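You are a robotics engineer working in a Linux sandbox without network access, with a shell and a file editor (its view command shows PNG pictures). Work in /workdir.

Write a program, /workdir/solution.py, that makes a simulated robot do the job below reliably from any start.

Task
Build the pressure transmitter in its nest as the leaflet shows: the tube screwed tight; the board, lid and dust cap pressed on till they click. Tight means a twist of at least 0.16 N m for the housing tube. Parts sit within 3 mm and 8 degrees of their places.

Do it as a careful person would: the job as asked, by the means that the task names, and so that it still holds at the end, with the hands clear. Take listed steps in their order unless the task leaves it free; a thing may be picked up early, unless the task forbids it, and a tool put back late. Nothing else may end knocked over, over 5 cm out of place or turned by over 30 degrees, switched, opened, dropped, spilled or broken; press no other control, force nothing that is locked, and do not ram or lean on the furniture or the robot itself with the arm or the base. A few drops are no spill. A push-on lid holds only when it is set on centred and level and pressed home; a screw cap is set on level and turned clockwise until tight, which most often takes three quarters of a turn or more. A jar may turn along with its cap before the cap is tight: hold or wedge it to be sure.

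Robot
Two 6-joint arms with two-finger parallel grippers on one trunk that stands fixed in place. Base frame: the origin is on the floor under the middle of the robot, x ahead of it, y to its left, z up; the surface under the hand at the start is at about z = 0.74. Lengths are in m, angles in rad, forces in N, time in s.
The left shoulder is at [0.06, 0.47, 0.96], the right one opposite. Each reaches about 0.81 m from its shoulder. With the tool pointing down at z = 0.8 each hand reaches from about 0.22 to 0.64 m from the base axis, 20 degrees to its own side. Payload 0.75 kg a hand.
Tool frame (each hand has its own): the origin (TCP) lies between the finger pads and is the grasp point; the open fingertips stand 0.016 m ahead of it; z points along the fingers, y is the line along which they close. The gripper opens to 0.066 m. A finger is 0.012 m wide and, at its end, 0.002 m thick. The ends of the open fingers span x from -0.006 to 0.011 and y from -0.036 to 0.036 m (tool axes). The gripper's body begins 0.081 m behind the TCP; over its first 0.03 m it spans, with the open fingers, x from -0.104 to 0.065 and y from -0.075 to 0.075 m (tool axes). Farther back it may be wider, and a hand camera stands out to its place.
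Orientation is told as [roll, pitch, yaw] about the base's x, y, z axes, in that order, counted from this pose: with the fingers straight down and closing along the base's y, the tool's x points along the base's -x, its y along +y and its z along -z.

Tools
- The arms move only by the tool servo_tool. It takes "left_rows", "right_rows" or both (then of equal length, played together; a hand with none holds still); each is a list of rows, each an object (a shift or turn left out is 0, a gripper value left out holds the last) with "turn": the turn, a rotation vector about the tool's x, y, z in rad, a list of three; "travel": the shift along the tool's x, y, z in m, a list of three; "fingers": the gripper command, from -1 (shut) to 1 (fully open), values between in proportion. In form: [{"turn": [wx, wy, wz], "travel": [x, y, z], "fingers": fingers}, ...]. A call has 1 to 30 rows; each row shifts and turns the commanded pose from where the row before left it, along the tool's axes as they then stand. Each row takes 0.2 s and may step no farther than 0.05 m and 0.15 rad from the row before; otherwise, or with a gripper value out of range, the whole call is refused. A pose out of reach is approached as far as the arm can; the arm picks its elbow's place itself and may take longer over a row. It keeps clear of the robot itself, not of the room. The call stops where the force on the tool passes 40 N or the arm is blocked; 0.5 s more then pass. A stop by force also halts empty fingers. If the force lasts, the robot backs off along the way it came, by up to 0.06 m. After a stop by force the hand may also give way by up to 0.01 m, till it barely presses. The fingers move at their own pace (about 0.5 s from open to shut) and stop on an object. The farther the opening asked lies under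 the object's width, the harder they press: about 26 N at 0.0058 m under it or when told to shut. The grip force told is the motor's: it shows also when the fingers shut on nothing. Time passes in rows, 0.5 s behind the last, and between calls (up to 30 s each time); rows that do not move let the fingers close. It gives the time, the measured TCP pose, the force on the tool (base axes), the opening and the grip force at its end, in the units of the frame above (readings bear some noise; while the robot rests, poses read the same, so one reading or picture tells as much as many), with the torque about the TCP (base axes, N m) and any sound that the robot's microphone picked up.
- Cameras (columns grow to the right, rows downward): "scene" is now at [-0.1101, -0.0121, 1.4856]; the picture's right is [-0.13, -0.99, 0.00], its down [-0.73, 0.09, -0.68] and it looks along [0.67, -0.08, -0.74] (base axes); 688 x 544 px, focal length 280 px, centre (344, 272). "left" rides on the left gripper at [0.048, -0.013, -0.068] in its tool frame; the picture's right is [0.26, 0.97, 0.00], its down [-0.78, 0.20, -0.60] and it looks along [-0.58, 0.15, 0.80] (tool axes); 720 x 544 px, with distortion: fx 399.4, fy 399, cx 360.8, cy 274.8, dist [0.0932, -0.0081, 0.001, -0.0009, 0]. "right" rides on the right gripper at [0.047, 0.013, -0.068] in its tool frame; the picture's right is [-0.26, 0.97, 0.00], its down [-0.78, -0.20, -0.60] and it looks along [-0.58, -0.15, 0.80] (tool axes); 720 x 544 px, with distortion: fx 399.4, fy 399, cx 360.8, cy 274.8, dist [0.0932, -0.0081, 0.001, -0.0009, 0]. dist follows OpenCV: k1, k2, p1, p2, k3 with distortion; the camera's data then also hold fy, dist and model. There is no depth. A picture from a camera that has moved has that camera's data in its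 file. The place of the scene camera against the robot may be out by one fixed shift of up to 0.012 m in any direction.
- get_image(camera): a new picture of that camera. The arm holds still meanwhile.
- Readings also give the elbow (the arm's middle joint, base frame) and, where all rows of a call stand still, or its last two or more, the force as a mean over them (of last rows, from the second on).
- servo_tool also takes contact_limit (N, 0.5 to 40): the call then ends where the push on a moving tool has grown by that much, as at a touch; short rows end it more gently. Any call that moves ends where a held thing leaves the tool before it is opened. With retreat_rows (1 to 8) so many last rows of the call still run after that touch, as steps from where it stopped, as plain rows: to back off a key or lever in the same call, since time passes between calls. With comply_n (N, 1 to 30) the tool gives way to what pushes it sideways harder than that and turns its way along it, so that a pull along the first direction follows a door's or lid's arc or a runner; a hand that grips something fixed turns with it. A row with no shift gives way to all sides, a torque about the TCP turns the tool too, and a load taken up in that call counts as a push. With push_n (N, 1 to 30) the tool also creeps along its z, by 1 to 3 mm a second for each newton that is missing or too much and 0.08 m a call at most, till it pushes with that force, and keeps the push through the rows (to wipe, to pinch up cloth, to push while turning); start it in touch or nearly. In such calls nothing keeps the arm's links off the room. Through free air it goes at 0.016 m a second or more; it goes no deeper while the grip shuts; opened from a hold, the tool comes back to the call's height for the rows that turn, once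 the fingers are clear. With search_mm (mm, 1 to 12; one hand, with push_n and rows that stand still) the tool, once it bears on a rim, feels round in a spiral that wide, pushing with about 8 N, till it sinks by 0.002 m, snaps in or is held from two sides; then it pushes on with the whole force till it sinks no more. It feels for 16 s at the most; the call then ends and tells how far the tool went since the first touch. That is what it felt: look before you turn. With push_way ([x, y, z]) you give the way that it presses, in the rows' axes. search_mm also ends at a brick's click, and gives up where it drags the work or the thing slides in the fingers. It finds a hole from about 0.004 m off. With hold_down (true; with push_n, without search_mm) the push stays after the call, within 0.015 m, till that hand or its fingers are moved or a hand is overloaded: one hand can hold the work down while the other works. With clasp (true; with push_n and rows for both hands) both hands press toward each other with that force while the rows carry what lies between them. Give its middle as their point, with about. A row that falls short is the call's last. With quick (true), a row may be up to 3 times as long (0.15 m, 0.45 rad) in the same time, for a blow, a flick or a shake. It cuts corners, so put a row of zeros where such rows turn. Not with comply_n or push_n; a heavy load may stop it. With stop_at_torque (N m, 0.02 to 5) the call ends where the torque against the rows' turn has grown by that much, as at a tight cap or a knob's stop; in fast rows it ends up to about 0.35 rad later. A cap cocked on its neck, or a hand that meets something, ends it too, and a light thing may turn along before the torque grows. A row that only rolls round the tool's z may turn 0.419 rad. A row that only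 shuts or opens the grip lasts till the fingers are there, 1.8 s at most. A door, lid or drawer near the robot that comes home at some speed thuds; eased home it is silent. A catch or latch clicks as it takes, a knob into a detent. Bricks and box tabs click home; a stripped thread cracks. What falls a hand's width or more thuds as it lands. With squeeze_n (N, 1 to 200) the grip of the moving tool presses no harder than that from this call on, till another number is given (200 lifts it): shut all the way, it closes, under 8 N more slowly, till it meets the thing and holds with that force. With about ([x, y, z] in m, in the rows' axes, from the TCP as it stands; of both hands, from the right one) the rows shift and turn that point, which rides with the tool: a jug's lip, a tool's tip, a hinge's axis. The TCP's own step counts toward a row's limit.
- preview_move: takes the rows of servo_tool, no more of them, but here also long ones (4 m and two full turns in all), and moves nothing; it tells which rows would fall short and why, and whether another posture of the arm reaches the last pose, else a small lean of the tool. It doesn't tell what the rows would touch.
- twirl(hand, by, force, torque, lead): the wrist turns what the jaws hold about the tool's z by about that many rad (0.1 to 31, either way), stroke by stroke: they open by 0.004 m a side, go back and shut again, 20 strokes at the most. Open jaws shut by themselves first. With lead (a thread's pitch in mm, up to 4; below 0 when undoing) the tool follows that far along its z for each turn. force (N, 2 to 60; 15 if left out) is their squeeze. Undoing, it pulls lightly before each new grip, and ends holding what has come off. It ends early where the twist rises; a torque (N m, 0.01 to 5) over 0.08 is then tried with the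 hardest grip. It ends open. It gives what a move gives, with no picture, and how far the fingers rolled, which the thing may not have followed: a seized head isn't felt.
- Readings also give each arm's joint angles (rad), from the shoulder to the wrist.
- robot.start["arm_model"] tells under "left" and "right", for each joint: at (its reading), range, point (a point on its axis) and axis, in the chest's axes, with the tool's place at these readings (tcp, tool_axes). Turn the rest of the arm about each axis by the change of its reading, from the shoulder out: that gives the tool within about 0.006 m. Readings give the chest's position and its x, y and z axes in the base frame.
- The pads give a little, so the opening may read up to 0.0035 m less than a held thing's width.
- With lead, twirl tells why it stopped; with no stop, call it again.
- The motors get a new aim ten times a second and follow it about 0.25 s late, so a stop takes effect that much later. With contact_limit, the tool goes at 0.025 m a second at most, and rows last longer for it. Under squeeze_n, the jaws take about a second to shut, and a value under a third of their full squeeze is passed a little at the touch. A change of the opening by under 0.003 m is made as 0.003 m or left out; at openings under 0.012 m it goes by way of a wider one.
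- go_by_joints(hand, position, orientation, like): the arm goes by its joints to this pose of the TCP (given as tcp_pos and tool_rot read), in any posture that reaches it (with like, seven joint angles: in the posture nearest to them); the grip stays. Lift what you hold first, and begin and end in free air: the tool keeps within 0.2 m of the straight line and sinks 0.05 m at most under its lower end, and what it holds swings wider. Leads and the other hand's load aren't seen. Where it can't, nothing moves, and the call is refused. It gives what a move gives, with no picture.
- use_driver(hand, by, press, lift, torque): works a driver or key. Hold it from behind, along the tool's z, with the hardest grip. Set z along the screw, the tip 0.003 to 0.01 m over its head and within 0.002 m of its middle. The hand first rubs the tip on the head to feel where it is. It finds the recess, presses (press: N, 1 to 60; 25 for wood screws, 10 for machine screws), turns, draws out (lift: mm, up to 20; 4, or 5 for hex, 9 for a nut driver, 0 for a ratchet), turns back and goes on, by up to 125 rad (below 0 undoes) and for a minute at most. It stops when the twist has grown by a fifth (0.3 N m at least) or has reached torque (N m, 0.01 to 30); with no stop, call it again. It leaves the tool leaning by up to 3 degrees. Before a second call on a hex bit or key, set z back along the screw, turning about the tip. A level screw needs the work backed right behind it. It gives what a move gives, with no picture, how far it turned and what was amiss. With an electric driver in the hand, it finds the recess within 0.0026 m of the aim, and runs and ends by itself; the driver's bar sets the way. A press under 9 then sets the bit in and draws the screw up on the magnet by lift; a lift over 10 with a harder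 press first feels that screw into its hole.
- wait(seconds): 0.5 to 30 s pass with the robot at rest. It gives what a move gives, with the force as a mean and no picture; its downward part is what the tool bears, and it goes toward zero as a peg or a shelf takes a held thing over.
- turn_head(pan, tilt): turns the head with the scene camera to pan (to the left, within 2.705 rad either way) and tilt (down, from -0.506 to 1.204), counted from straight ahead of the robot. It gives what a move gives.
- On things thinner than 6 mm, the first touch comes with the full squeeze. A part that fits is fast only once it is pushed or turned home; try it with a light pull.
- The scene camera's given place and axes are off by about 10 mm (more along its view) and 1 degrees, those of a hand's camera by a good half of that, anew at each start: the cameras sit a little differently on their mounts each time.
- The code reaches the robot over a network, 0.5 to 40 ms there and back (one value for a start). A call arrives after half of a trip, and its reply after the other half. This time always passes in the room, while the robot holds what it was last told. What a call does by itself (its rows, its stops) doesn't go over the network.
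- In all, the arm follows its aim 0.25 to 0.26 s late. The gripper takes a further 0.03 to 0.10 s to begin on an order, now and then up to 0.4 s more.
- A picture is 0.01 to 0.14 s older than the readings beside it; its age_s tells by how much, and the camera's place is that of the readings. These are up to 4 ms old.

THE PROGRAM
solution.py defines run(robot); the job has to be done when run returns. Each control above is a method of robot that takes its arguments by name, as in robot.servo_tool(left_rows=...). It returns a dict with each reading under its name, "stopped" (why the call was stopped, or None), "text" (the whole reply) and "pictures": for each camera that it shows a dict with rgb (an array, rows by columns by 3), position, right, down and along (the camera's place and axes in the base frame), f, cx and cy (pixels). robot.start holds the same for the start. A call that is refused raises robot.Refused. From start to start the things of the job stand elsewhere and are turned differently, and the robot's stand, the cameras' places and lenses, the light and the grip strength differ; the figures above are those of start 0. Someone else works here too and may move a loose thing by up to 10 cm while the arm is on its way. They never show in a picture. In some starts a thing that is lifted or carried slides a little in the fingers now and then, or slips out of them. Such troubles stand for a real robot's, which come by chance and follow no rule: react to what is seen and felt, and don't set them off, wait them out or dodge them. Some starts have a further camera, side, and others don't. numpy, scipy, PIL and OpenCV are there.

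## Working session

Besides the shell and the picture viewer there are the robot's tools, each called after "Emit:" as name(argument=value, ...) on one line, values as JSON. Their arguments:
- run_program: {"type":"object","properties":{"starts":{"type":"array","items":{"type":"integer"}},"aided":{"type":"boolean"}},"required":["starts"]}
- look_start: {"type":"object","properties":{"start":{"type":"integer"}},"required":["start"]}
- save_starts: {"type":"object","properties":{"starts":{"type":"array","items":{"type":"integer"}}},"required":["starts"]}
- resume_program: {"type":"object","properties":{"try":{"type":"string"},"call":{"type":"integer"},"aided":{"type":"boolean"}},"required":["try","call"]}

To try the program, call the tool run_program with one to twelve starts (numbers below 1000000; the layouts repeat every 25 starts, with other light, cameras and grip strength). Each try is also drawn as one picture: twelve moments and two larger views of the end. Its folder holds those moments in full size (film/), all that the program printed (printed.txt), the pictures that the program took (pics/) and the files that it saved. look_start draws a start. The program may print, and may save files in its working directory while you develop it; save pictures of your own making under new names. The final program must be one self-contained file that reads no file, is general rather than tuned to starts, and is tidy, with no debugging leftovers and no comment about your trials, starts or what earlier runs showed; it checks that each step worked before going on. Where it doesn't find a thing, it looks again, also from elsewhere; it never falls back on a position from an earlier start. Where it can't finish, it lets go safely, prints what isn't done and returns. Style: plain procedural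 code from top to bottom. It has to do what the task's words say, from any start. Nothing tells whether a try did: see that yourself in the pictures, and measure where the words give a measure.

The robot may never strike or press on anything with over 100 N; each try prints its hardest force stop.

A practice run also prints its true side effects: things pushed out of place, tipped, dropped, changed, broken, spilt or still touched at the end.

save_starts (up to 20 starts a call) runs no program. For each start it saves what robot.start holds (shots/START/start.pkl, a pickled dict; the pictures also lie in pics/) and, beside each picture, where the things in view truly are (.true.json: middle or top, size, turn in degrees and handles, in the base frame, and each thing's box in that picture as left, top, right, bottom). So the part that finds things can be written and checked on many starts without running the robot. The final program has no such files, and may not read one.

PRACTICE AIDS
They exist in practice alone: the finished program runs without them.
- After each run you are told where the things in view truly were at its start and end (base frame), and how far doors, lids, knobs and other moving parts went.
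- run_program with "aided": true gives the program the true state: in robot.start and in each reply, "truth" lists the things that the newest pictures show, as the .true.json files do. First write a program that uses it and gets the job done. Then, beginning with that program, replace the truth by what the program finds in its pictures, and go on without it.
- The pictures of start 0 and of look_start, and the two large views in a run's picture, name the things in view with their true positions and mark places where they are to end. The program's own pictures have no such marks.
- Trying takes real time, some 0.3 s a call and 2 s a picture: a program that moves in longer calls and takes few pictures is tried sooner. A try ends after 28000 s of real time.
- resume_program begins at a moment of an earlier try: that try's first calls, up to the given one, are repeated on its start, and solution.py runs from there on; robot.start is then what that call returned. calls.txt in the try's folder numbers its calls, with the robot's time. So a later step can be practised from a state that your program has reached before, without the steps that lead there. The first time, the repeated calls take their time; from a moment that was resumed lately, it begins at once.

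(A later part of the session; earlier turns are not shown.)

View /workdir/runs/002_start1/pics/000_scene.png

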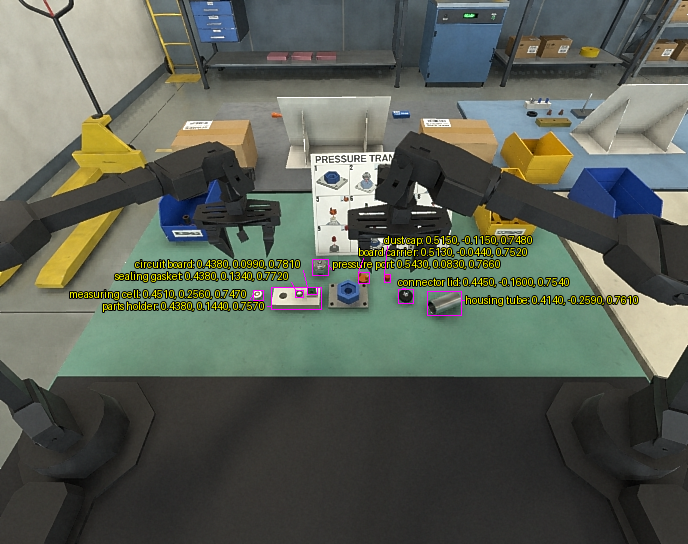

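```bash
cd /workdir; cat > tab.py <<'E'
import json,glob,pickle,numpy as np
for s in range(25):
    T={}
    for f in glob.glob(f'shots/{s}/pics/*.true.json'):
        for t in json.load(open(f))['things']: T[t['name']]=t
    d=pickle.load(open(f'shots/{s}/start.pkl','rb'))
    print(s, list(d['pictures']), d['chest position'], d['head pan, tilt'], d['left_tcp_pos'], d['right_tcp_pos'])
    for n in sorted(T):
        t=T[n]; print('    ',n.ljust(16),t['centre'],t['size'],t['yaw'],t['tilt'],t['foot_top_z'],{k:v for k,v in t.items() if k not in('name','centre','size','yaw','tilt','foot_top_z','box')})
E
python3 tab.py
```

```text
0 ['scene', 'right', 'left'] [-0.0001, 0.0, 0.96] [-0.126, 0.827] [0.3428, 0.2396, 1.0792] [0.3324, -0.1177, 1.0377]
     board carrier    [0.388, -0.038, 0.752] [0.033, 0.033, 0.025] 143.0 0 [0.74, 0.765] {}
     circuit board    [0.501, 0.182, 0.781] [0.024, 0.002, 0.038] -84.0 0 [0.762, 0.8] {}
     connector lid    [0.479, -0.174, 0.754] [0.04, 0.04, 0.029] -147.0 0 [0.74, 0.769] {}
     dust cap         [0.555, -0.16, 0.748] [0.018, 0.018, 0.016] -34.0 0 [0.74, 0.756] {}
     housing tube     [0.398, -0.266, 0.761] [0.042, 0.042, 0.08] 33.0 91 [0.739, 0.782] {}
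     measuring cell   [0.35, 0.226, 0.747] [0.026, 0.026, 0.014] -161.0 0 [0.74, 0.754] {}
     parts holder     [0.496, 0.227, 0.757] [0.13, 0.06, 0.035] -84.0 0 [0.74, 0.775] {}
     pressure port    [0.354, 0.103, 0.766] [0.041, 0.047, 0.052] 108.0 0 [0.74, 0.792] {}
     sealing gasket   [0.497, 0.217, 0.772] [0.022, 0.022, 0.005] -84.0 0 [0.77, 0.775] {}
1 ['scene', 'right', 'left'] [-0.0, -0.0001, 0.9602] [0.0, 0.859] [0.3651, 0.2021, 1.0137] [0.2771, -0.0794, 1.0722]
     board carrier    [0.513, -0.044, 0.752] [0.033, 0.033, 0.025] 55.0 0 [0.74, 0.765] {}
     circuit board    [0.438, 0.099, 0.781] [0.024, 0.002, 0.038] -91.0 0 [0.762, 0.8] {}
     connector lid    [0.445, -0.16, 0.754] [0.04, 0.04, 0.029] 113.0 0 [0.74, 0.769] {}
     dust cap         [0.515, -0.115, 0.748] [0.018, 0.018, 0.016] 138.0 0 [0.74, 0.756] {}
     housing tube     [0.414, -0.259, 0.761] [0.042, 0.042, 0.08] -66.0 91 [0.739, 0.782] {}
     measuring cell   [0.451, 0.256, 0.747] [0.026, 0.026, 0.014] -76.0 0 [0.74, 0.754] {}
     parts holder     [0.438, 0.144, 0.757] [0.13, 0.06, 0.035] -91.0 0 [0.74, 0.775] {}
     pressure port    [0.543, 0.083, 0.766] [0.041, 0.047, 0.052] -62.0 0 [0.74, 0.792] {}
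     sealing gasket   [0.438, 0.134, 0.772] [0.022, 0.022, 0.005] -91.0 0 [0.77, 0.775] {}
2 ['scene', 'right', 'left'] [-0.0001, 0.0002, 0.96] [-0.138, 1.025] [0.3613, 0.2585, 0.9908] [0.3393, -0.0958, 0.9874]
     board carrier    [0.558, 0.077, 0.752] [0.033, 0.033, 0.025] 55.0 0 [0.74, 0.765] {}
     circuit board    [0.507, 0.221, 0.781] [0.024, 0.002, 0.038] -81.0 0 [0.762, 0.8] {}
     connector lid    [0.518, -0.179, 0.754] [0.04, 0.04, 0.029] 6.0 0 [0.74, 0.769] {}
     dust cap         [0.447, -0.019, 0.748] [0.018, 0.018, 0.016] -178.0 0 [0.74, 0.756] {}
     housing tube     [0.565, -0.004, 0.761] [0.042, 0.042, 0.08] -27.0 91 [0.739, 0.782] {}
     measuring cell   [0.607, 0.18, 0.747] [0.026, 0.026, 0.014] -77.0 0 [0.74, 0.754] {}
     parts holder     [0.5, 0.266, 0.757] [0.13, 0.06, 0.035] -81.0 0 [0.74, 0.775] {}
     pressure port    [0.399, 0.102, 0.766] [0.041, 0.047, 0.052] 15.0 0 [0.74, 0.792] {}
     sealing gasket   [0.501, 0.256, 0.772] [0.022, 0.022, 0.005] -81.0 0 [0.77, 0.775] {}
3 ['scene', 'right', 'left'] [0.0001, 0.0001, 0.9597] [-0.026, 0.857] [0.3212, 0.1468, 1.0093] [0.3251, -0.1371, 0.9964]
     board carrier    [0.577, 0.052, 0.752] [0.033, 0.033, 0.025] -95.0 0 [0.74, 0.765] {}
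     circuit board    [0.318, 0.032, 0.781] [0.024, 0.002, 0.038] -106.0 0 [0.762, 0.8] {}
     connector lid    [0.384, -0.267, 0.754] [0.04, 0.04, 0.029] -139.0 0 [0.74, 0.769] {}
     dust cap         [0.447, -0.287, 0.748] [0.018, 0.018, 0.016] -92.0 0 [0.74, 0.756] {}
     housing tube     [0.547, -0.249, 0.761] [0.042, 0.042, 0.08] 16.0 91 [0.739, 0.782] {}
     measuring cell   [0.476, -0.009, 0.747] [0.026, 0.026, 0.014] 17.0 0 [0.74, 0.754] {}
     parts holder     [0.33, 0.076, 0.757] [0.13, 0.06, 0.035] -106.0 0 [0.74, 0.775] {}
     pressure port    [0.434, 0.228, 0.766] [0.041, 0.047, 0.052] 107.0 0 [0.74, 0.792] {}
     sealing gasket   [0.327, 0.066, 0.772] [0.022, 0.022, 0.005] -106.0 0 [0.77, 0.775] {}
4 ['scene', 'right', 'left'] [0.0001, 0.0, 0.96] [0.099, 0.974] [0.437, 0.3764, 1.0496] [0.3477, -0.0565, 0.9602]
     board carrier    [0.558, 0.391, 0.752] [0.033, 0.033, 0.025] -36.0 0 [0.74, 0.765] {}
     circuit board    [0.559, 0.225, 0.781] [0.024, 0.002, 0.038] -84.0 0 [0.762, 0.8] {}
     connector lid    [0.375, -0.188, 0.754] [0.04, 0.04, 0.029] 160.0 0 [0.74, 0.769] {}
     dust cap         [0.607, -0.261, 0.748] [0.018, 0.018, 0.016] -76.0 0 [0.74, 0.756] {}
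     housing tube     [0.474, 0.115, 0.761] [0.042, 0.042, 0.08] -97.0 91 [0.739, 0.782] {}
     measuring cell   [0.65, 0.239, 0.747] [0.026, 0.026, 0.014] 136.0 0 [0.74, 0.754] {}
     parts holder     [0.555, 0.269, 0.757] [0.13, 0.06, 0.035] -84.0 0 [0.74, 0.775] {}
     pressure port    [0.465, 0.311, 0.766] [0.041, 0.047, 0.052] 5.0 0 [0.74, 0.792] {}
     sealing gasket   [0.556, 0.26, 0.772] [0.022, 0.022, 0.005] -84.0 0 [0.77, 0.775] {}
5 ['scene', 'right', 'left'] [-0.0002, 0.0001, 0.9599] [0.276, 0.791] [0.312, 0.1661, 1.0642] [0.3473, -0.0573, 0.9869]
     board carrier    [0.522, 0.305, 0.752] [0.033, 0.033, 0.025] 88.0 0 [0.74, 0.765] {}
     circuit board    [0.356, 0.133, 0.781] [0.024, 0.002, 0.038] -100.0 0 [0.762, 0.8] {}
     connector lid    [0.542, -0.104, 0.754] [0.04, 0.04, 0.029] -63.0 0 [0.74, 0.769] {}
     dust cap         [0.523, -0.25, 0.748] [0.018, 0.018, 0.016] -11.0 0 [0.74, 0.756] {}
     housing tube     [0.43, -0.073, 0.761] [0.042, 0.042, 0.08] -108.0 91 [0.739, 0.782] {}
     measuring cell   [0.506, 0.235, 0.747] [0.026, 0.026, 0.014] -155.0 0 [0.74, 0.754] {}
     parts holder     [0.364, 0.178, 0.757] [0.13, 0.06, 0.035] -100.0 0 [0.74, 0.775] {}
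     pressure port    [0.561, 0.115, 0.766] [0.041, 0.047, 0.052] 52.0 0 [0.74, 0.792] {}
     sealing gasket   [0.362, 0.168, 0.772] [0.022, 0.022, 0.005] -100.0 0 [0.77, 0.775] {}
6 ['scene', 'right', 'left'] [-0.0002, 0.0002, 0.9599] [-0.084, 0.85] [0.3637, 0.2993, 1.0093] [0.342, -0.085, 0.9985]
     board carrier    [0.558, 0.123, 0.752] [0.033, 0.033, 0.025] -140.0 0 [0.74, 0.765] {}
     circuit board    [0.502, 0.207, 0.781] [0.024, 0.002, 0.038] -73.0 0 [0.762, 0.8] {}
     connector lid    [0.55, -0.008, 0.754] [0.04, 0.04, 0.029] -133.0 0 [0.74, 0.769] {}
     dust cap         [0.299, 0.032, 0.748] [0.018, 0.018, 0.016] -71.0 0 [0.74, 0.756] {}
     housing tube     [0.436, -0.182, 0.761] [0.042, 0.042, 0.08] -147.0 91 [0.739, 0.782] {}
     measuring cell   [0.589, 0.248, 0.747] [0.026, 0.026, 0.014] 109.0 0 [0.74, 0.754] {}
     parts holder     [0.489, 0.25, 0.757] [0.13, 0.06, 0.035] -73.0 0 [0.74, 0.775] {}
     pressure port    [0.465, 0.131, 0.766] [0.041, 0.047, 0.052] -159.0 0 [0.74, 0.792] {}
     sealing gasket   [0.492, 0.24, 0.772] [0.022, 0.022, 0.005] -73.0 0 [0.77, 0.775] {}
7 ['scene', 'right', 'left'] [-0.0001, -0.0001, 0.9599] [0.305, 0.892] [0.3364, 0.2476, 1.0553] [0.2861, -0.0334, 1.0493]
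     board carrier    [0.52, 0.343, 0.752] [0.033, 0.033, 0.025] -170.0 0 [0.74, 0.765] {}
     circuit board    [0.411, 0.13, 0.781] [0.024, 0.002, 0.038] -119.0 0 [0.762, 0.8] {}
     connector lid    [0.515, -0.127, 0.754] [0.04, 0.04, 0.029] -12.0 0 [0.74, 0.769] {}
     dust cap         [0.31, -0.178, 0.748] [0.018, 0.018, 0.016] 73.0 0 [0.74, 0.756] {}
     housing tube     [0.601, -0.031, 0.761] [0.042, 0.042, 0.08] 73.0 91 [0.739, 0.782] {}
     measuring cell   [0.416, 0.324, 0.747] [0.026, 0.026, 0.014] -4.0 0 [0.74, 0.754] {}
     parts holder     [0.433, 0.17, 0.757] [0.13, 0.06, 0.035] -119.0 0 [0.74, 0.775] {}
     pressure port    [0.615, 0.15, 0.766] [0.041, 0.047, 0.052] -97.0 0 [0.74, 0.792] {}
     sealing gasket   [0.428, 0.161, 0.772] [0.022, 0.022, 0.005] -119.0 0 [0.77, 0.775] {}
8 ['scene', 'right', 'left'] [-0.0001, -0.0, 0.9599] [0.045, 1.018] [0.3477, 0.2837, 1.0168] [0.339, -0.094, 0.9833]
     board carrier    [0.339, 0.33, 0.752] [0.033, 0.033, 0.025] -67.0 0 [0.74, 0.765] {}
     circuit board    [0.394, 0.153, 0.781] [0.024, 0.002, 0.038] -64.0 0 [0.762, 0.8] {}
     connector lid    [0.534, 0.01, 0.754] [0.04, 0.04, 0.029] -133.0 0 [0.74, 0.769] {}
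     dust cap         [0.497, -0.198, 0.748] [0.018, 0.018, 0.016] -172.0 0 [0.74, 0.756] {}
     housing tube     [0.541, -0.104, 0.761] [0.042, 0.042, 0.08] -55.0 91 [0.739, 0.782] {}
     measuring cell   [0.341, 0.02, 0.747] [0.026, 0.026, 0.014] 51.0 0 [0.74, 0.754] {}
     parts holder     [0.374, 0.194, 0.757] [0.13, 0.06, 0.035] -64.0 0 [0.74, 0.775] {}
     pressure port    [0.251, 0.208, 0.764] [0.041, 0.047, 0.052] 75.0 143 [0.727, 0.801] {}
     sealing gasket   [0.379, 0.185, 0.772] [0.022, 0.022, 0.005] -64.0 0 [0.77, 0.775] {}
     transmitter leaflet [0.738, 0.064, 0.873] [0.42, 0.193, 0.265] -81.0 0 [0.74, 1.005] {}
9 ['scene', 'right', 'left'] [0.0, 0.0001, 0.9601] [0.239, 0.77] [0.3798, 0.358, 1.0426] [0.3488, -0.0472, 0.9607]
     board carrier    [0.459, 0.285, 0.752] [0.033, 0.033, 0.025] 70.0 0 [0.74, 0.765] {}
     circuit board    [0.584, 0.328, 0.781] [0.024, 0.002, 0.038] -61.0 0 [0.762, 0.8] {}
     connector lid    [0.487, -0.058, 0.754] [0.04, 0.04, 0.029] 129.0 0 [0.74, 0.769] {}
     dust cap         [0.449, -0.116, 0.748] [0.018, 0.018, 0.016] 134.0 0 [0.74, 0.756] {}
     housing tube     [0.492, 0.098, 0.761] [0.042, 0.042, 0.08] 76.0 91 [0.739, 0.782] {}
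     measuring cell   [0.603, 0.215, 0.747] [0.026, 0.026, 0.014] 21.0 0 [0.74, 0.754] {}
     parts holder     [0.563, 0.368, 0.757] [0.13, 0.06, 0.035] -61.0 0 [0.74, 0.775] {}
     pressure port    [0.336, 0.283, 0.766] [0.041, 0.047, 0.052] -59.0 0 [0.74, 0.792] {}
     sealing gasket   [0.568, 0.359, 0.772] [0.022, 0.022, 0.005] -61.0 0 [0.77, 0.775] {}
10 ['scene', 'right', 'left'] [0.0001, -0.0001, 0.9599] [0.208, 0.721] [0.4262, 0.3092, 1.0245] [0.2874, -0.0205, 1.0437]
     board carrier    [0.586, 0.069, 0.752] [0.033, 0.033, 0.025] 56.0 0 [0.74, 0.765] {}
     circuit board    [0.486, 0.261, 0.781] [0.024, 0.002, 0.038] -66.0 0 [0.762, 0.8] {}
     connector lid    [0.36, 0.144, 0.754] [0.04, 0.04, 0.029] -175.0 0 [0.74, 0.769] {}
     dust cap         [0.355, -0.178, 0.748] [0.018, 0.018, 0.016] -100.0 0 [0.74, 0.756] {}
     housing tube     [0.587, -0.163, 0.761] [0.042, 0.042, 0.08] -130.0 91 [0.739, 0.782] {}
     measuring cell   [0.376, 0.083, 0.747] [0.026, 0.026, 0.014] -26.0 0 [0.74, 0.754] {}
     parts holder     [0.467, 0.302, 0.757] [0.13, 0.06, 0.035] -66.0 0 [0.74, 0.775] {}
     pressure port    [0.56, 0.168, 0.766] [0.041, 0.047, 0.052] -15.0 0 [0.74, 0.792] {}
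     sealing gasket   [0.471, 0.292, 0.772] [0.022, 0.022, 0.005] -66.0 0 [0.77, 0.775] {}
11 ['scene', 'right', 'left'] [0.0, 0.0001, 0.9599] [0.192, 1.011] [0.379, 0.2831, 1.0678] [0.3501, -0.0362, 0.9601]
     board carrier    [0.529, 0.104, 0.752] [0.033, 0.033, 0.025] 68.0 0 [0.74, 0.765] {}
     circuit board    [0.362, 0.081, 0.781] [0.024, 0.002, 0.038] -72.0 0 [0.762, 0.8] {}
     connector lid    [0.39, -0.034, 0.754] [0.04, 0.04, 0.029] -28.0 0 [0.74, 0.769] {}
     dust cap         [0.578, -0.101, 0.748] [0.018, 0.018, 0.016] 148.0 0 [0.74, 0.756] {}
     housing tube     [0.368, -0.139, 0.761] [0.042, 0.042, 0.08] 114.0 91 [0.739, 0.782] {}
     measuring cell   [0.442, 0.204, 0.747] [0.026, 0.026, 0.014] 30.0 0 [0.74, 0.754] {}
     parts holder     [0.348, 0.124, 0.757] [0.13, 0.06, 0.035] -72.0 0 [0.74, 0.775] {}
     pressure port    [0.565, 0.261, 0.766] [0.041, 0.047, 0.052] 16.0 0 [0.74, 0.792] {}
     sealing gasket   [0.351, 0.114, 0.772] [0.022, 0.022, 0.005] -72.0 0 [0.77, 0.775] {}
     transmitter leaflet [0.733, 0.124, 0.873] [0.42, 0.193, 0.265] -86.0 0 [0.74, 1.005] {}
12 ['scene', 'right', 'left'] [-0.0001, -0.0, 0.96] [-0.014, 0.738] [0.3545, 0.2212, 1.0437] [0.3283, -0.1287, 0.9967]
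     board carrier    [0.421, -0.19, 0.752] [0.033, 0.033, 0.025] -162.0 0 [0.74, 0.765] {}
     circuit board    [0.332, 0.101, 0.781] [0.024, 0.002, 0.038] -64.0 0 [0.762, 0.8] {}
     connector lid    [0.58, -0.286, 0.754] [0.04, 0.04, 0.029] -162.0 0 [0.74, 0.769] {}
     dust cap         [0.42, -0.354, 0.748] [0.018, 0.018, 0.016] 93.0 0 [0.74, 0.756] {}
     housing tube     [0.666, -0.276, 0.761] [0.042, 0.042, 0.08] 104.0 91 [0.739, 0.782] {}
     measuring cell   [0.483, 0.112, 0.747] [0.026, 0.026, 0.014] 26.0 0 [0.74, 0.754] {}
     parts holder     [0.312, 0.142, 0.757] [0.13, 0.06, 0.035] -64.0 0 [0.74, 0.775] {}
     pressure port    [0.417, 0.297, 0.766] [0.041, 0.047, 0.052] -45.0 0 [0.74, 0.792] {}
     sealing gasket   [0.317, 0.133, 0.772] [0.022, 0.022, 0.005] -64.0 0 [0.77, 0.775] {}
     transmitter leaflet [0.707, 0.033, 0.873] [0.42, 0.193, 0.265] -107.0 0 [0.74, 1.005] {}
13 ['scene', 'right', 'left'] [-0.0001, 0.0, 0.9601] [-0.225, 0.803] [0.3747, 0.184, 0.9888] [0.2767, -0.0811, 1.0734]
     board carrier    [0.422, 0.131, 0.752] [0.033, 0.033, 0.025] 180.0 0 [0.74, 0.765] {}
     circuit board    [0.498, 0.199, 0.781] [0.024, 0.002, 0.038] -113.0 0 [0.762, 0.8] {}
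     connector lid    [0.588, -0.16, 0.754] [0.04, 0.04, 0.029] 118.0 0 [0.74, 0.769] {}
     dust cap         [0.592, -0.021, 0.748] [0.018, 0.018, 0.016] -72.0 0 [0.74, 0.756] {}
     housing tube     [0.372, -0.063, 0.761] [0.042, 0.042, 0.08] 108.0 91 [0.739, 0.782] {}
     measuring cell   [0.543, 0.109, 0.747] [0.026, 0.026, 0.014] -1.0 0 [0.74, 0.754] {}
     parts holder     [0.516, 0.24, 0.757] [0.13, 0.06, 0.035] -113.0 0 [0.74, 0.775] {}
     pressure port    [0.463, -0.098, 0.766] [0.041, 0.047, 0.052] 123.0 0 [0.74, 0.792] {}
     sealing gasket   [0.512, 0.231, 0.772] [0.022, 0.022, 0.005] -113.0 0 [0.77, 0.775] {}
14 ['scene', 'right', 'left'] [-0.0002, 0.0002, 0.9602] [0.068, 1.075] [0.3736, 0.1869, 1.0155] [0.3231, -0.1418, 1.0168]
     board carrier    [0.611, -0.027, 0.752] [0.033, 0.033, 0.025] 113.0 0 [0.74, 0.765] {}
     circuit board    [0.367, 0.149, 0.781] [0.024, 0.002, 0.038] -99.0 0 [0.762, 0.8] {}
     connector lid    [0.374, -0.143, 0.754] [0.04, 0.04, 0.029] -95.0 0 [0.74, 0.769] {}
     dust cap         [0.506, 0.178, 0.748] [0.018, 0.018, 0.016] -68.0 0 [0.74, 0.756] {}
     housing tube     [0.621, 0.072, 0.761] [0.042, 0.042, 0.08] -22.0 91 [0.739, 0.782] {}
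     measuring cell   [0.452, -0.026, 0.747] [0.026, 0.026, 0.014] -76.0 0 [0.74, 0.754] {}
     parts holder     [0.374, 0.194, 0.757] [0.13, 0.06, 0.035] -99.0 0 [0.74, 0.775] {}
     pressure port    [0.397, 0.067, 0.766] [0.041, 0.047, 0.052] -92.0 0 [0.74, 0.792] {}
     sealing gasket   [0.372, 0.184, 0.772] [0.022, 0.022, 0.005] -99.0 0 [0.77, 0.775] {}
15 ['scene', 'right', 'left'] [-0.0001, 0.0001, 0.9599] [-0.061, 0.86] [0.3602, 0.3376, 0.9939] [0.285, -0.0457, 1.0513]
     board carrier    [0.515, -0.118, 0.752] [0.033, 0.033, 0.025] 88.0 0 [0.74, 0.765] {}
     circuit board    [0.367, 0.164, 0.781] [0.024, 0.002, 0.038] -88.0 0 [0.762, 0.8] {}
     connector lid    [0.494, 0.183, 0.754] [0.04, 0.04, 0.029] 149.0 0 [0.74, 0.769] {}
     dust cap         [0.431, -0.18, 0.748] [0.018, 0.018, 0.016] -2.0 0 [0.74, 0.756] {}
     housing tube     [0.411, -0.291, 0.761] [0.042, 0.042, 0.08] 136.0 91 [0.739, 0.782] {}
     measuring cell   [0.518, 0.108, 0.747] [0.026, 0.026, 0.014] -119.0 0 [0.74, 0.754] {}
     parts holder     [0.366, 0.209, 0.757] [0.13, 0.06, 0.035] -88.0 0 [0.74, 0.775] {}
     pressure port    [0.489, 0.321, 0.766] [0.041, 0.047, 0.052] 135.0 0 [0.74, 0.792] {}
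     sealing gasket   [0.366, 0.199, 0.772] [0.022, 0.022, 0.005] -88.0 0 [0.77, 0.775] {}
16 ['scene', 'right', 'left'] [-0.0, -0.0001, 0.96] [-0.068, 0.724] [0.3448, 0.0714, 1.008] [0.3638, -0.2609, 1.0294]
     board carrier    [0.454, 0.102, 0.752] [0.033, 0.033, 0.025] -54.0 0 [0.74, 0.765] {}
     circuit board    [0.359, 0.04, 0.781] [0.024, 0.002, 0.038] -83.0 0 [0.762, 0.8] {}
     connector lid    [0.356, -0.185, 0.754] [0.04, 0.04, 0.029] -57.0 0 [0.74, 0.769] {}
     dust cap         [0.344, -0.066, 0.748] [0.018, 0.018, 0.016] -40.0 0 [0.74, 0.756] {}
     housing tube     [0.606, -0.301, 0.761] [0.042, 0.042, 0.08] 165.0 91 [0.739, 0.782] {}
     measuring cell   [0.57, 0.122, 0.747] [0.026, 0.026, 0.014] 149.0 0 [0.74, 0.754] {}
     parts holder     [0.353, 0.085, 0.757] [0.13, 0.06, 0.035] -83.0 0 [0.74, 0.775] {}
     pressure port    [0.571, -0.173, 0.766] [0.041, 0.047, 0.052] -157.0 0 [0.74, 0.792] {}
     sealing gasket   [0.354, 0.075, 0.772] [0.022, 0.022, 0.005] -83.0 0 [0.77, 0.775] {}
     transmitter leaflet [0.749, -0.009, 0.873] [0.42, 0.193, 0.265] -97.0 0 [0.74, 1.005] {}
17 ['scene', 'right', 'left'] [-0.0, 0.0, 0.9599] [0.222, 1.105] [0.329, 0.1268, 1.018] [0.3128, -0.1644, 1.0697]
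     board carrier    [0.371, 0.018, 0.752] [0.033, 0.033, 0.025] -91.0 0 [0.74, 0.765] {}
     circuit board    [0.436, 0.103, 0.781] [0.024, 0.002, 0.038] -90.0 0 [0.762, 0.8] {}
     connector lid    [0.467, -0.243, 0.754] [0.04, 0.04, 0.029] 19.0 0 [0.74, 0.769] {}
     dust cap         [0.53, -0.042, 0.748] [0.018, 0.018, 0.016] 138.0 0 [0.74, 0.756] {}
     housing tube     [0.508, -0.144, 0.761] [0.042, 0.042, 0.08] -146.0 91 [0.731, 0.791] {}
     measuring cell   [0.351, -0.153, 0.747] [0.026, 0.026, 0.014] -167.0 0 [0.74, 0.754] {}
     parts holder     [0.436, 0.148, 0.757] [0.13, 0.06, 0.035] -90.0 0 [0.74, 0.775] {}
     pressure port    [0.361, 0.093, 0.766] [0.041, 0.047, 0.052] 148.0 0 [0.74, 0.792] {}
     sealing gasket   [0.436, 0.138, 0.772] [0.022, 0.022, 0.005] -90.0 0 [0.77, 0.775] {}
18 ['scene', 'right', 'left'] [-0.0001, 0.0, 0.9601] [0.136, 0.918] [0.3389, 0.0977, 1.0126] [0.2595, -0.128, 1.0829]
     board carrier    [0.482, 0.163, 0.752] [0.033, 0.033, 0.025] 139.0 0 [0.74, 0.765] {}
     circuit board    [0.58, 0.072, 0.781] [0.024, 0.002, 0.038] -83.0 0 [0.762, 0.8] {}
     connector lid    [0.502, -0.167, 0.754] [0.04, 0.04, 0.029] -40.0 0 [0.74, 0.769] {}
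     dust cap         [0.568, -0.111, 0.748] [0.018, 0.018, 0.016] 100.0 0 [0.74, 0.756] {}
     housing tube     [0.554, -0.027, 0.761] [0.042, 0.042, 0.08] 24.0 91 [0.739, 0.782] {}
     measuring cell   [0.489, -0.234, 0.747] [0.026, 0.026, 0.014] 164.0 0 [0.74, 0.754] {}
     parts holder     [0.574, 0.117, 0.757] [0.13, 0.06, 0.035] -83.0 0 [0.74, 0.775] {}
     pressure port    [0.358, 0.097, 0.766] [0.041, 0.047, 0.052] -75.0 0 [0.74, 0.792] {}
     sealing gasket   [0.575, 0.107, 0.772] [0.022, 0.022, 0.005] -83.0 0 [0.77, 0.775] {}
19 ['scene', 'right', 'left'] [0.0, -0.0001, 0.9598] [-0.452, 0.915] [0.3422, 0.0852, 0.989] [0.3703, -0.1917, 0.9847]
     board carrier    [0.566, 0.015, 0.752] [0.033, 0.033, 0.025] 113.0 0 [0.74, 0.765] {}
     circuit board    [0.475, -0.04, 0.781] [0.024, 0.002, 0.038] -68.0 0 [0.762, 0.8] {}
     connector lid    [0.362, -0.141, 0.754] [0.04, 0.04, 0.029] 60.0 0 [0.74, 0.769] {}
     dust cap         [0.45, -0.513, 0.748] [0.018, 0.018, 0.016] -92.0 0 [0.74, 0.756] {}
     housing tube     [0.531, -0.298, 0.76] [0.042, 0.042, 0.08] 5.0 91 [0.735, 0.785] {}
     measuring cell   [0.605, 0.105, 0.747] [0.026, 0.026, 0.014] 4.0 0 [0.74, 0.754] {}
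     parts holder     [0.458, 0.002, 0.757] [0.13, 0.06, 0.035] -68.0 0 [0.74, 0.775] {}
     pressure port    [0.316, 0.06, 0.766] [0.041, 0.047, 0.052] -44.0 0 [0.74, 0.792] {}
     sealing gasket   [0.462, -0.007, 0.772] [0.022, 0.022, 0.005] -68.0 0 [0.77, 0.775] {}
     transmitter leaflet [0.739, -0.265, 0.873] [0.42, 0.193, 0.265] -95.0 0 [0.74, 1.005] {}
20 ['scene', 'right', 'left'] [0.0, 0.0001, 0.9597] [0.042, 1.016] [0.3047, 0.1788, 1.0746] [0.3289, -0.1269, 1.0408]
     board carrier    [0.492, 0.098, 0.752] [0.033, 0.033, 0.025] 154.0 0 [0.74, 0.765] {}
     circuit board    [0.59, 0.18, 0.781] [0.024, 0.002, 0.038] -63.0 0 [0.762, 0.8] {}
     connector lid    [0.485, -0.12, 0.754] [0.04, 0.04, 0.029] -60.0 0 [0.74, 0.769] {}
     dust cap         [0.465, -0.178, 0.748] [0.018, 0.018, 0.016] -88.0 0 [0.74, 0.756] {}
     housing tube     [0.39, -0.008, 0.761] [0.042, 0.042, 0.08] -146.0 91 [0.739, 0.782] {}
     measuring cell   [0.556, -0.085, 0.747] [0.026, 0.026, 0.014] 99.0 0 [0.74, 0.754] {}
     parts holder     [0.57, 0.221, 0.757] [0.13, 0.06, 0.035] -63.0 0 [0.74, 0.775] {}
     pressure port    [0.485, 0.198, 0.76] [0.041, 0.047, 0.052] 79.0 90 [0.73, 0.791] {}
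     sealing gasket   [0.575, 0.212, 0.772] [0.022, 0.022, 0.005] -63.0 0 [0.77, 0.775] {}
21 ['scene', 'right', 'left'] [0.0001, -0.0002, 0.96] [0.147, 1.021] [0.2629, 0.1205, 1.0919] [0.3407, -0.0904, 0.9926]
     board carrier    [0.518, 0.082, 0.752] [0.033, 0.033, 0.025] 136.0 0 [0.74, 0.765] {}
     circuit board    [0.536, 0.191, 0.781] [0.024, 0.002, 0.038] -57.0 0 [0.762, 0.8] {}
     connector lid    [0.32, -0.253, 0.754] [0.04, 0.04, 0.029] -174.0 0 [0.74, 0.769] {}
     dust cap         [0.446, -0.285, 0.748] [0.018, 0.018, 0.016] 28.0 0 [0.74, 0.756] {}
     housing tube     [0.489, -0.079, 0.761] [0.042, 0.042, 0.08] -8.0 91 [0.739, 0.782] {}
     measuring cell   [0.571, -0.019, 0.747] [0.026, 0.026, 0.014] 156.0 0 [0.74, 0.754] {}
     parts holder     [0.511, 0.229, 0.757] [0.13, 0.06, 0.035] -57.0 0 [0.74, 0.775] {}
     pressure port    [0.321, 0.218, 0.766] [0.041, 0.047, 0.052] -114.0 0 [0.74, 0.792] {}
     sealing gasket   [0.517, 0.221, 0.772] [0.022, 0.022, 0.005] -57.0 0 [0.77, 0.775] {}
22 ['scene', 'right', 'left'] [0.0001, 0.0001, 0.9601] [-0.002, 0.92] [0.3173, 0.1554, 1.0246] [0.2798, -0.0691, 1.0554]
     board carrier    [0.29, 0.142, 0.752] [0.033, 0.033, 0.025] 20.0 0 [0.74, 0.765] {}
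     circuit board    [0.566, 0.129, 0.781] [0.024, 0.002, 0.038] -68.0 0 [0.762, 0.8] {}
     connector lid    [0.452, -0.22, 0.754] [0.04, 0.04, 0.029] -133.0 0 [0.74, 0.769] {}
     dust cap         [0.59, 0.059, 0.748] [0.018, 0.018, 0.016] 54.0 0 [0.74, 0.756] {}
     housing tube     [0.633, -0.33, 0.761] [0.042, 0.042, 0.08] 26.0 91 [0.739, 0.782] {}
     measuring cell   [0.39, -0.04, 0.747] [0.026, 0.026, 0.014] -137.0 0 [0.74, 0.754] {}
     parts holder     [0.55, 0.171, 0.757] [0.13, 0.06, 0.035] -68.0 0 [0.74, 0.775] {}
     pressure port    [0.577, 0.298, 0.766] [0.041, 0.047, 0.052] 153.0 0 [0.74, 0.792] {}
     sealing gasket   [0.553, 0.161, 0.772] [0.022, 0.022, 0.005] -68.0 0 [0.77, 0.775] {}
23 ['scene', 'right', 'left'] [-0.0001, 0.0, 0.9599] [0.037, 0.805] [0.3926, 0.2126, 1.0206] [0.2802, -0.0693, 1.0828]
     board carrier    [0.553, 0.345, 0.752] [0.033, 0.033, 0.025] -37.0 0 [0.74, 0.765] {}
     circuit board    [0.436, 0.187, 0.781] [0.024, 0.002, 0.038] -76.0 0 [0.762, 0.8] {}
     connector lid    [0.384, 0.011, 0.754] [0.04, 0.04, 0.029] -158.0 0 [0.74, 0.769] {}
     dust cap         [0.355, -0.177, 0.748] [0.018, 0.018, 0.016] -141.0 0 [0.74, 0.756] {}
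     housing tube     [0.356, -0.079, 0.761] [0.042, 0.042, 0.08] 151.0 91 [0.739, 0.782] {}
     measuring cell   [0.481, -0.117, 0.747] [0.026, 0.026, 0.014] -12.0 0 [0.74, 0.754] {}
     parts holder     [0.425, 0.23, 0.757] [0.13, 0.06, 0.035] -76.0 0 [0.74, 0.775] {}
     pressure port    [0.427, 0.084, 0.766] [0.041, 0.047, 0.052] -110.0 0 [0.74, 0.792] {}
     sealing gasket   [0.428, 0.221, 0.772] [0.022, 0.022, 0.005] -76.0 0 [0.77, 0.775] {}
24 ['scene', 'right', 'left'] [-0.0001, -0.0, 0.9599] [-0.096, 0.789] [0.3529, 0.2237, 1.0679] [0.3315, -0.1211, 1.0467]
     board carrier    [0.547, 0.095, 0.752] [0.033, 0.033, 0.025] 176.0 0 [0.74, 0.765] {}
     circuit board    [0.397, 0.201, 0.781] [0.024, 0.002, 0.038] -116.0 0 [0.762, 0.8] {}
     connector lid    [0.27, -0.152, 0.754] [0.04, 0.04, 0.029] -37.0 0 [0.74, 0.769] {}
     dust cap         [0.362, -0.077, 0.748] [0.018, 0.018, 0.016] 152.0 0 [0.74, 0.756] {}
     housing tube     [0.59, -0.232, 0.761] [0.042, 0.042, 0.08] 90.0 91 [0.739, 0.782] {}
     measuring cell   [0.425, 0.025, 0.747] [0.026, 0.026, 0.014] 106.0 0 [0.74, 0.754] {}
     parts holder     [0.417, 0.241, 0.757] [0.13, 0.06, 0.035] -116.0 0 [0.74, 0.775] {}
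     pressure port    [0.338, 0.02, 0.766] [0.041, 0.047, 0.052] 70.0 0 [0.74, 0.792] {}
     sealing gasket   [0.413, 0.233, 0.772] [0.022, 0.022, 0.005] -116.0 0 [0.77, 0.775] {}
```

```bash
cd /workdir; mkdir -p v; python3 -c "
import pickle,numpy as np,cv2
ims=[]
for s in range(25):
    d=pickle.load(open(f'shots/{s}/start.pkl','rb'))
    im=d['pictures']['scene']['rgb'][130:400,130:560,::-1].copy()
    cv2.putText(im,str(s),(5,260),0,0.8,(0,0,255),2)
    ims.append(im)
ims+= [ims[0]*0]*7
for k in range(2):
    cv2.imwrite(f'v/m{k}.png',np.vstack([np.hstack(ims[k*16+r*4:k*16+r*4+4]) for r in range(4 if k==0 else 3)]))
"
```

```text
(no output)
```

View /workdir/v/m0.png

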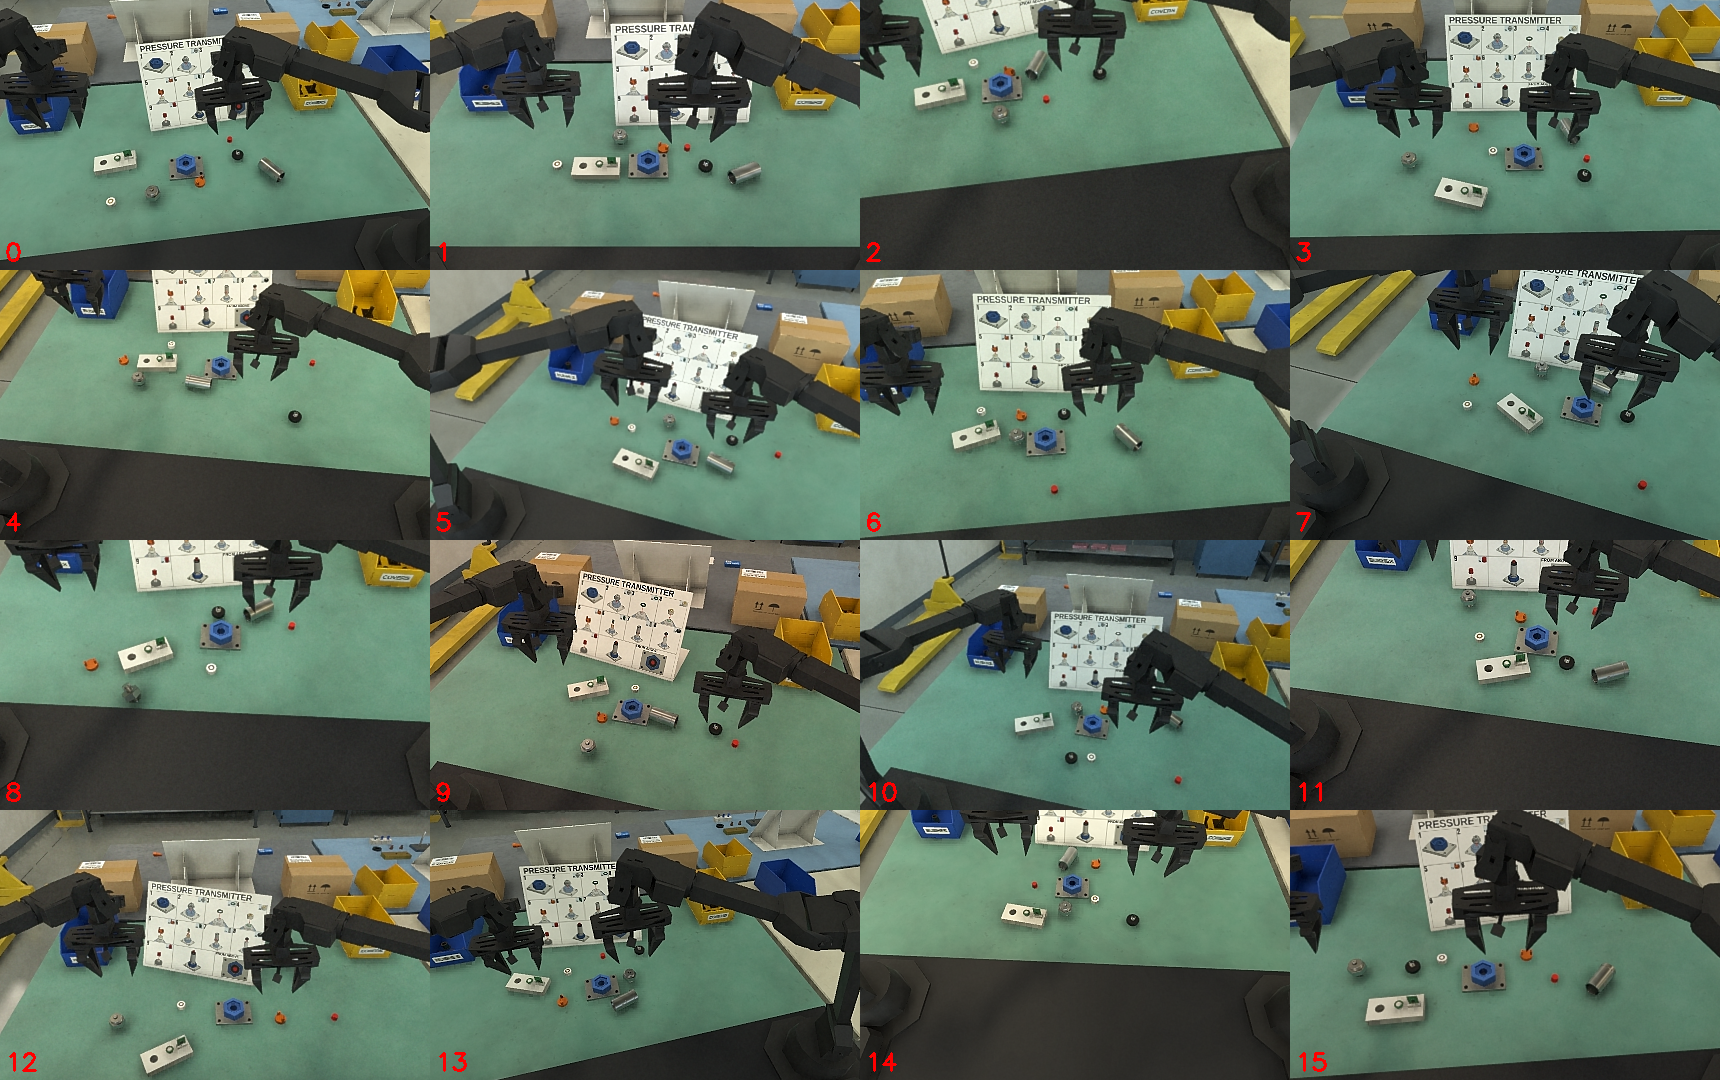

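```bash
cd /workdir; cat > solution.py <<'E'
import numpy as np, cv2, json, os
from scipy.spatial.transform import Rotation as Rot
D=np.diag([-1.,1,-1])
def R_of(rpy): return Rot.from_euler('xyz',rpy).as_matrix()@D
def rpy_of(R): return Rot.from_matrix(R@D).as_euler('xyz')
def run(robot):
    print(os.getcwd(), dir(robot))
    print(robot.start.get('truth'))
    r=robot.go_by_joints(hand='right',position=[0.30,-0.35,1.05],orientation=[0,0,0])
    print(r['text']); print(r.keys())
    for y in (0.12,0.0,-0.12):
      for z in (1.0,0.88):
        try:
            r=robot.go_by_joints(hand='left',position=[0.57,y,z],orientation=[0,-0.55,0])
            print(r['text'])
            r=robot.get_image(camera='left')
        except robot.Refused as e: print('refused',e)
    r=robot.servo_tool(left_rows=[{'travel':[0,0,-0.03]}]*3)
    print(r['text'], r.keys(), list(r['pictures']))
    r=robot.get_image(camera='scene')
    print(r['text'], r.keys(), list(r['pictures']))
    r=robot.preview_move(left_rows=[{'travel':[0,0,-0.9]}])
    print(r['text'], r.keys())
E
```

```text
(no output)
```

Emit:
run_program(starts=[1], aided=true)

```text
start 1: the program ran to its end; ended at 5 s after 12 calls; force stops 0; side effects: none; picture: runs/004_start1/film.png
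truly, at the start (base frame, m): pressure port middle [0.543, 0.083, 0.766], turned -62.0 degrees; sealing gasket middle [0.438, 0.134, 0.772], turned -91.0 degrees; measuring cell middle [0.451, 0.256, 0.747], turned -76.0 degrees; board carrier middle [0.513, -0.044, 0.752], turned 55.0 degrees; circuit board middle [0.438, 0.099, 0.781], turned -91.0 degrees; housing tube middle [0.414, -0.259, 0.761], turned -66.0 degrees; connector lid middle [0.445, -0.16, 0.754], turned 113.0 degrees; dust cap middle [0.515, -0.115, 0.748], turned 138.0 degrees; parts holder middle [0.438, 0.144, 0.757], turned -91.0 degrees
truly, at the end (base frame, m): pressure port middle [0.543, 0.083, 0.766], turned -62.0 degrees; sealing gasket middle [0.438, 0.134, 0.772], turned -91.0 degrees; measuring cell middle [0.451, 0.256, 0.747], turned -76.0 degrees; board carrier middle [0.513, -0.044, 0.752], turned 55.0 degrees; circuit board middle [0.438, 0.099, 0.781], turned -91.0 degrees; housing tube middle [0.414, -0.259, 0.761], turned -66.0 degrees; connector lid middle [0.445, -0.16, 0.754], turned 113.0 degrees; dust cap middle [0.515, -0.115, 0.748], turned 138.0 degrees; parts holder middle [0.438, 0.144, 0.757], turned -91.0 degrees; transmitter leaflet middle [0.712, -0.105, 0.873], turned -88.0 degrees
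 [0.0, 0.859]
clock: 4.3
left_tcp_pos: [0.5678, 0.1207, 0.8751]
left_tool_rot: [0.007, -0.536, -0.002]
left_wrist_force: [0.8, -1.6, 3.9]
left_torque: [0.15, 0.17, 0.09]
left_opening: 0.0659
left_gripper_force: 0.1
left_joint angles: [0.712, 0.761, 0.0, 1.112, -0.447, 0.901, 0.927]
left_elbow: [0.2489, 0.3071, 1.136]
right_tcp_pos: [0.3004, -0.3496, 1.0453]
right_tool_rot: [-0.007, 0.018, 0.002]
right_wrist_force: [7.3, 3.0, 2.4]
right_torque: [-0.13, 0.16, -0.01]
right_opening: 0.0659
right_gripper_force: 0.0
right_joint angles: [0.464, -0.283, 0.0, 1.918, 0.002, 1.525, 0.461]
right_elbow: [0.0359, -0.4821, 1.2649]
chest position: [-0.0, -0.0001, 0.9602]
chest axes: [[1.0, 0.0, 0.0], [0.0, 1.0, 0.0], [0.0, 0.0, 1.0]]
head pan, tilt: [0.0, 0.859]
refused it found no way there; nothing moved
refused it found no way there; nothing moved
refused it found no way there; nothing moved
refused it found no way there; nothing moved
clock: 5.4
left_tcp_pos: [0.5245, 0.1198, 0.9365]
left_tool_rot: [0.025, -0.525, -0.015]
left_wrist_force: [10.0, -9.7, -0.3]
left_torque: [-0.11, -0.23, -0.11]
left_opening: 0.0659
left_gripper_force: 0.1
left_joint angles: [0.77, 0.586, 0.0, 1.211, -0.44, 1.009, 0.934]
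left_elbow: [0.215, 0.32, 1.177]
right_tcp_pos: [0.3003, -0.3496, 1.0452]
right_tool_rot: [-0.007, 0.018, 0.002]
right_wrist_force: [4.7, 2.1, 2.6]
right_torque: [-0.13, 0.11, -0.02]
right_opening: 0.0659
right_gripper_force: 0.1
right_joint angles: [0.464, -0.283, 0.0, 1.92, 0.002, 1.525, 0.461]
right_elbow: [0.0359, -0.4821, 1.2649]
left joints allow a turn about the tool's z of: [4.014, -2.094]
chest position: [-0.0, -0.0001, 0.9602]
chest axes: [[1.0, 0.0, 0.0], [0.0, 1.0, 0.0], [0.0, 0.0, 1.0]]
head pan, tilt: [0.0, 0.859] dict_keys(['stopped', 'text', 'clock', 'left_tcp_pos', 'left_tool_rot', 'left_wrist_force', 'left_torque', 'left_opening', 'left_gripper_force', 'left_joint angles', 'left_elbow', 'right_tcp_pos', 'right_tool_rot', 'right_wrist_force', 'right_torque', 'right_opening', 'right_gripper_force', 'right_joint angles', 'right_elbow', "left joints allow a turn about the tool's z of", 'chest position', 'chest axes', 'head pan, tilt', 'truth', 'pictures']) []
taken dict_keys(['stopped', 'text', 'taken', 'truth', 'pictures']) ['scene']
left hand would fall short: row 1 (row 1: the arm is stretched; short by 0.554 m and 0.0 rad; no clear posture reaches the last pose from here) dict_keys(['stopped', 'text', 'left hand would fall short', 'truth', 'pictures'])
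```

```bash
cd /workdir; ls -R runs/004_start1; head -30 runs/004_start1/printed.txt | cut -c1-1500; cat runs/004_start1/calls.txt
```

```text
runs/004_start1:
calls.txt
film
film.png
pics
printed.txt
solution.py

runs/004_start1/film:
00_0s.png
01_0s.png
02_5s.png
03_5s.png
04_5s.png
05_5s.png
06_5s.png
07_5s.png
08_5s.png
09_5s.png
10_5s.png
11_5s.png

runs/004_start1/pics:
000_left.json
000_left.png
000_right.json
000_right.png
000_scene.json
000_scene.png
003_left.json
003_left.png
005_left.json
005_left.png
012_scene.json
012_scene.png
/workdir/runs/004_start1 ['Refused', '__class__', '__copy__', '__deepcopy__', '__delattr__', '__dict__', '__dir__', '__doc__', '__eq__', '__firstlineno__', '__format__', '__ge__', '__getattr__', '__getattribute__', '__getstate__', '__gt__', '__hash__', '__init__', '__init_subclass__', '__le__', '__lt__', '__module__', '__ne__', '__new__', '__reduce__', '__reduce_ex__', '__repr__', '__setattr__', '__sizeof__', '__static_attributes__', '__str__', '__subclasshook__', '__weakref__', '_answer', '_n', 'start']
[{'name': 'pressure port', 'centre': [0.543, 0.083, 0.766], 'size': [0.041, 0.047, 0.052], 'yaw': -62.0, 'tilt': 0, 'foot_top_z': [0.74, 0.792]}, {'name': 'sealing gasket', 'centre': [0.438, 0.134, 0.772], 'size': [0.022, 0.022, 0.005], 'yaw': -91.0, 'tilt': 0, 'foot_top_z': [0.77, 0.775]}, {'name': 'measuring cell', 'centre': [0.451, 0.256, 0.747], 'size': [0.026, 0.026, 0.014], 'yaw': -76.0, 'tilt': 0, 'foot_top_z': [0.74, 0.754]}, {'name': 'board carrier', 'centre': [0.513, -0.044, 0.752], 'size': [0.033, 0.033, 0.025], 'yaw': 55.0, 'tilt': 0, 'foot_top_z': [0.74, 0.765]}, {'name': 'circuit board', 'centre': [0.438, 0.099, 0.781], 'size': [0.024, 0.002, 0.038], 'yaw': -91.0, 'tilt': 0, 'foot_top_z': [0.762, 0.8]}, {'name': 'housing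 tube', 'centre': [0.414, -0.259, 0.761], 'size': [0.042, 0.042, 0.08], 'yaw': -66.0, 'tilt': 91, 'foot_top_z': [0.739, 0.782]}, {'name': 'connector lid', 'centre': [0.445, -0.16, 0.754], 'size': [0.04, 0.04, 0.029], 'yaw': 113.0, 'tilt': 0, 'foot_top_z': [0.74, 0.769]}, {'name': 'dust cap', 'centre': [0.515, -0.115, 0.748], 'size': [0.018, 0.018, 0.016], 'yaw': 138.0, 'tilt': 0, 'foot_top_z': [0.74, 0.756]}, {'name': 'parts holder', 'centre': [0.438, 0.144, 0.757], 'size': [0.13, 0.06, 0.035], 'yaw': -91.0, 'tilt': 0, 'foot_top_z': [0.74, 0.775]}]
clock: 1.7
left_tcp_pos: [0.3653, 0.2023, 1.0137]
left_tool_rot: [0.012, 0.009, -0.002]
left_wrist_force: [-1.3, 0.8, -0.1]
left_torque: [-0.06, 0.02, 0.0]
left_opening: 0.0659
left_gripper_force: 0.1
left_joint angles: [0.721, 0.175, 0.0, 1.503, -0.003, 1.48, 0.719]
left_elbow: [0.143, 0.397, 1.245]
right_tcp_pos: [0.3008, -0.3494, 1.0457]
right_tool_rot: [-0.007, 0.018, 0.002]
right_wrist_force: [7.1, 3.0, 3.7]
right_torque: [-0.15, 0.14, -0.01]
right_opening: 0.0659
right_gripper_force: 0.0
right_joint angles: [0.464, -0.281, 0.0, 1.916, 0.002, 1.525, 0.461]
right_elbow: [0.0371, -0.4822, 1.265]
chest position: [-0.0, -0.0001, 0.9602]
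chest axes: [[1.0, 0.0, 0.0], [0.0, 1.0, 0.0], [0.0, 0.0, 1.0]]
head pan, tilt: [0.0, 0.859]
dict_keys(['stopped', 'text', 'clock', 'left_tcp_pos', 'left_tool_rot', 'left_wrist_force', 'left_torque', 'left_opening', 'left_gripper_force', 'left_joint angles', 'left_elbow', 'right_tcp_pos', 'right_tool_rot', 'right_wrist_force', 'right_torque', 'right_opening', 'right_gripper_force', 'right_joint angles', 'right_elbow', 'chest position', 'chest axes', 'head pan, tilt', 'truth', 'pictures'])
clock: 3.2
left_tcp_pos: [0.5659, 0.1214, 0.9884]
left_tool_rot: [0.017, -0.524, -0.007]
left_wrist_force: [-10.9, 9.9, -2.5]
left_torque: [0.08, 0.27, 0.07]
left_opening: 0.0659
left_gripper_force: 0.1
1 1.7 s go_by_joints
2 3.2 s go_by_joints
3 3.2 s get_image
4 4.3 s go_by_joints
5 4.3 s get_image
6 5.4 s servo_tool
7 5.4 s get_image
8 5.4 s preview_move
```

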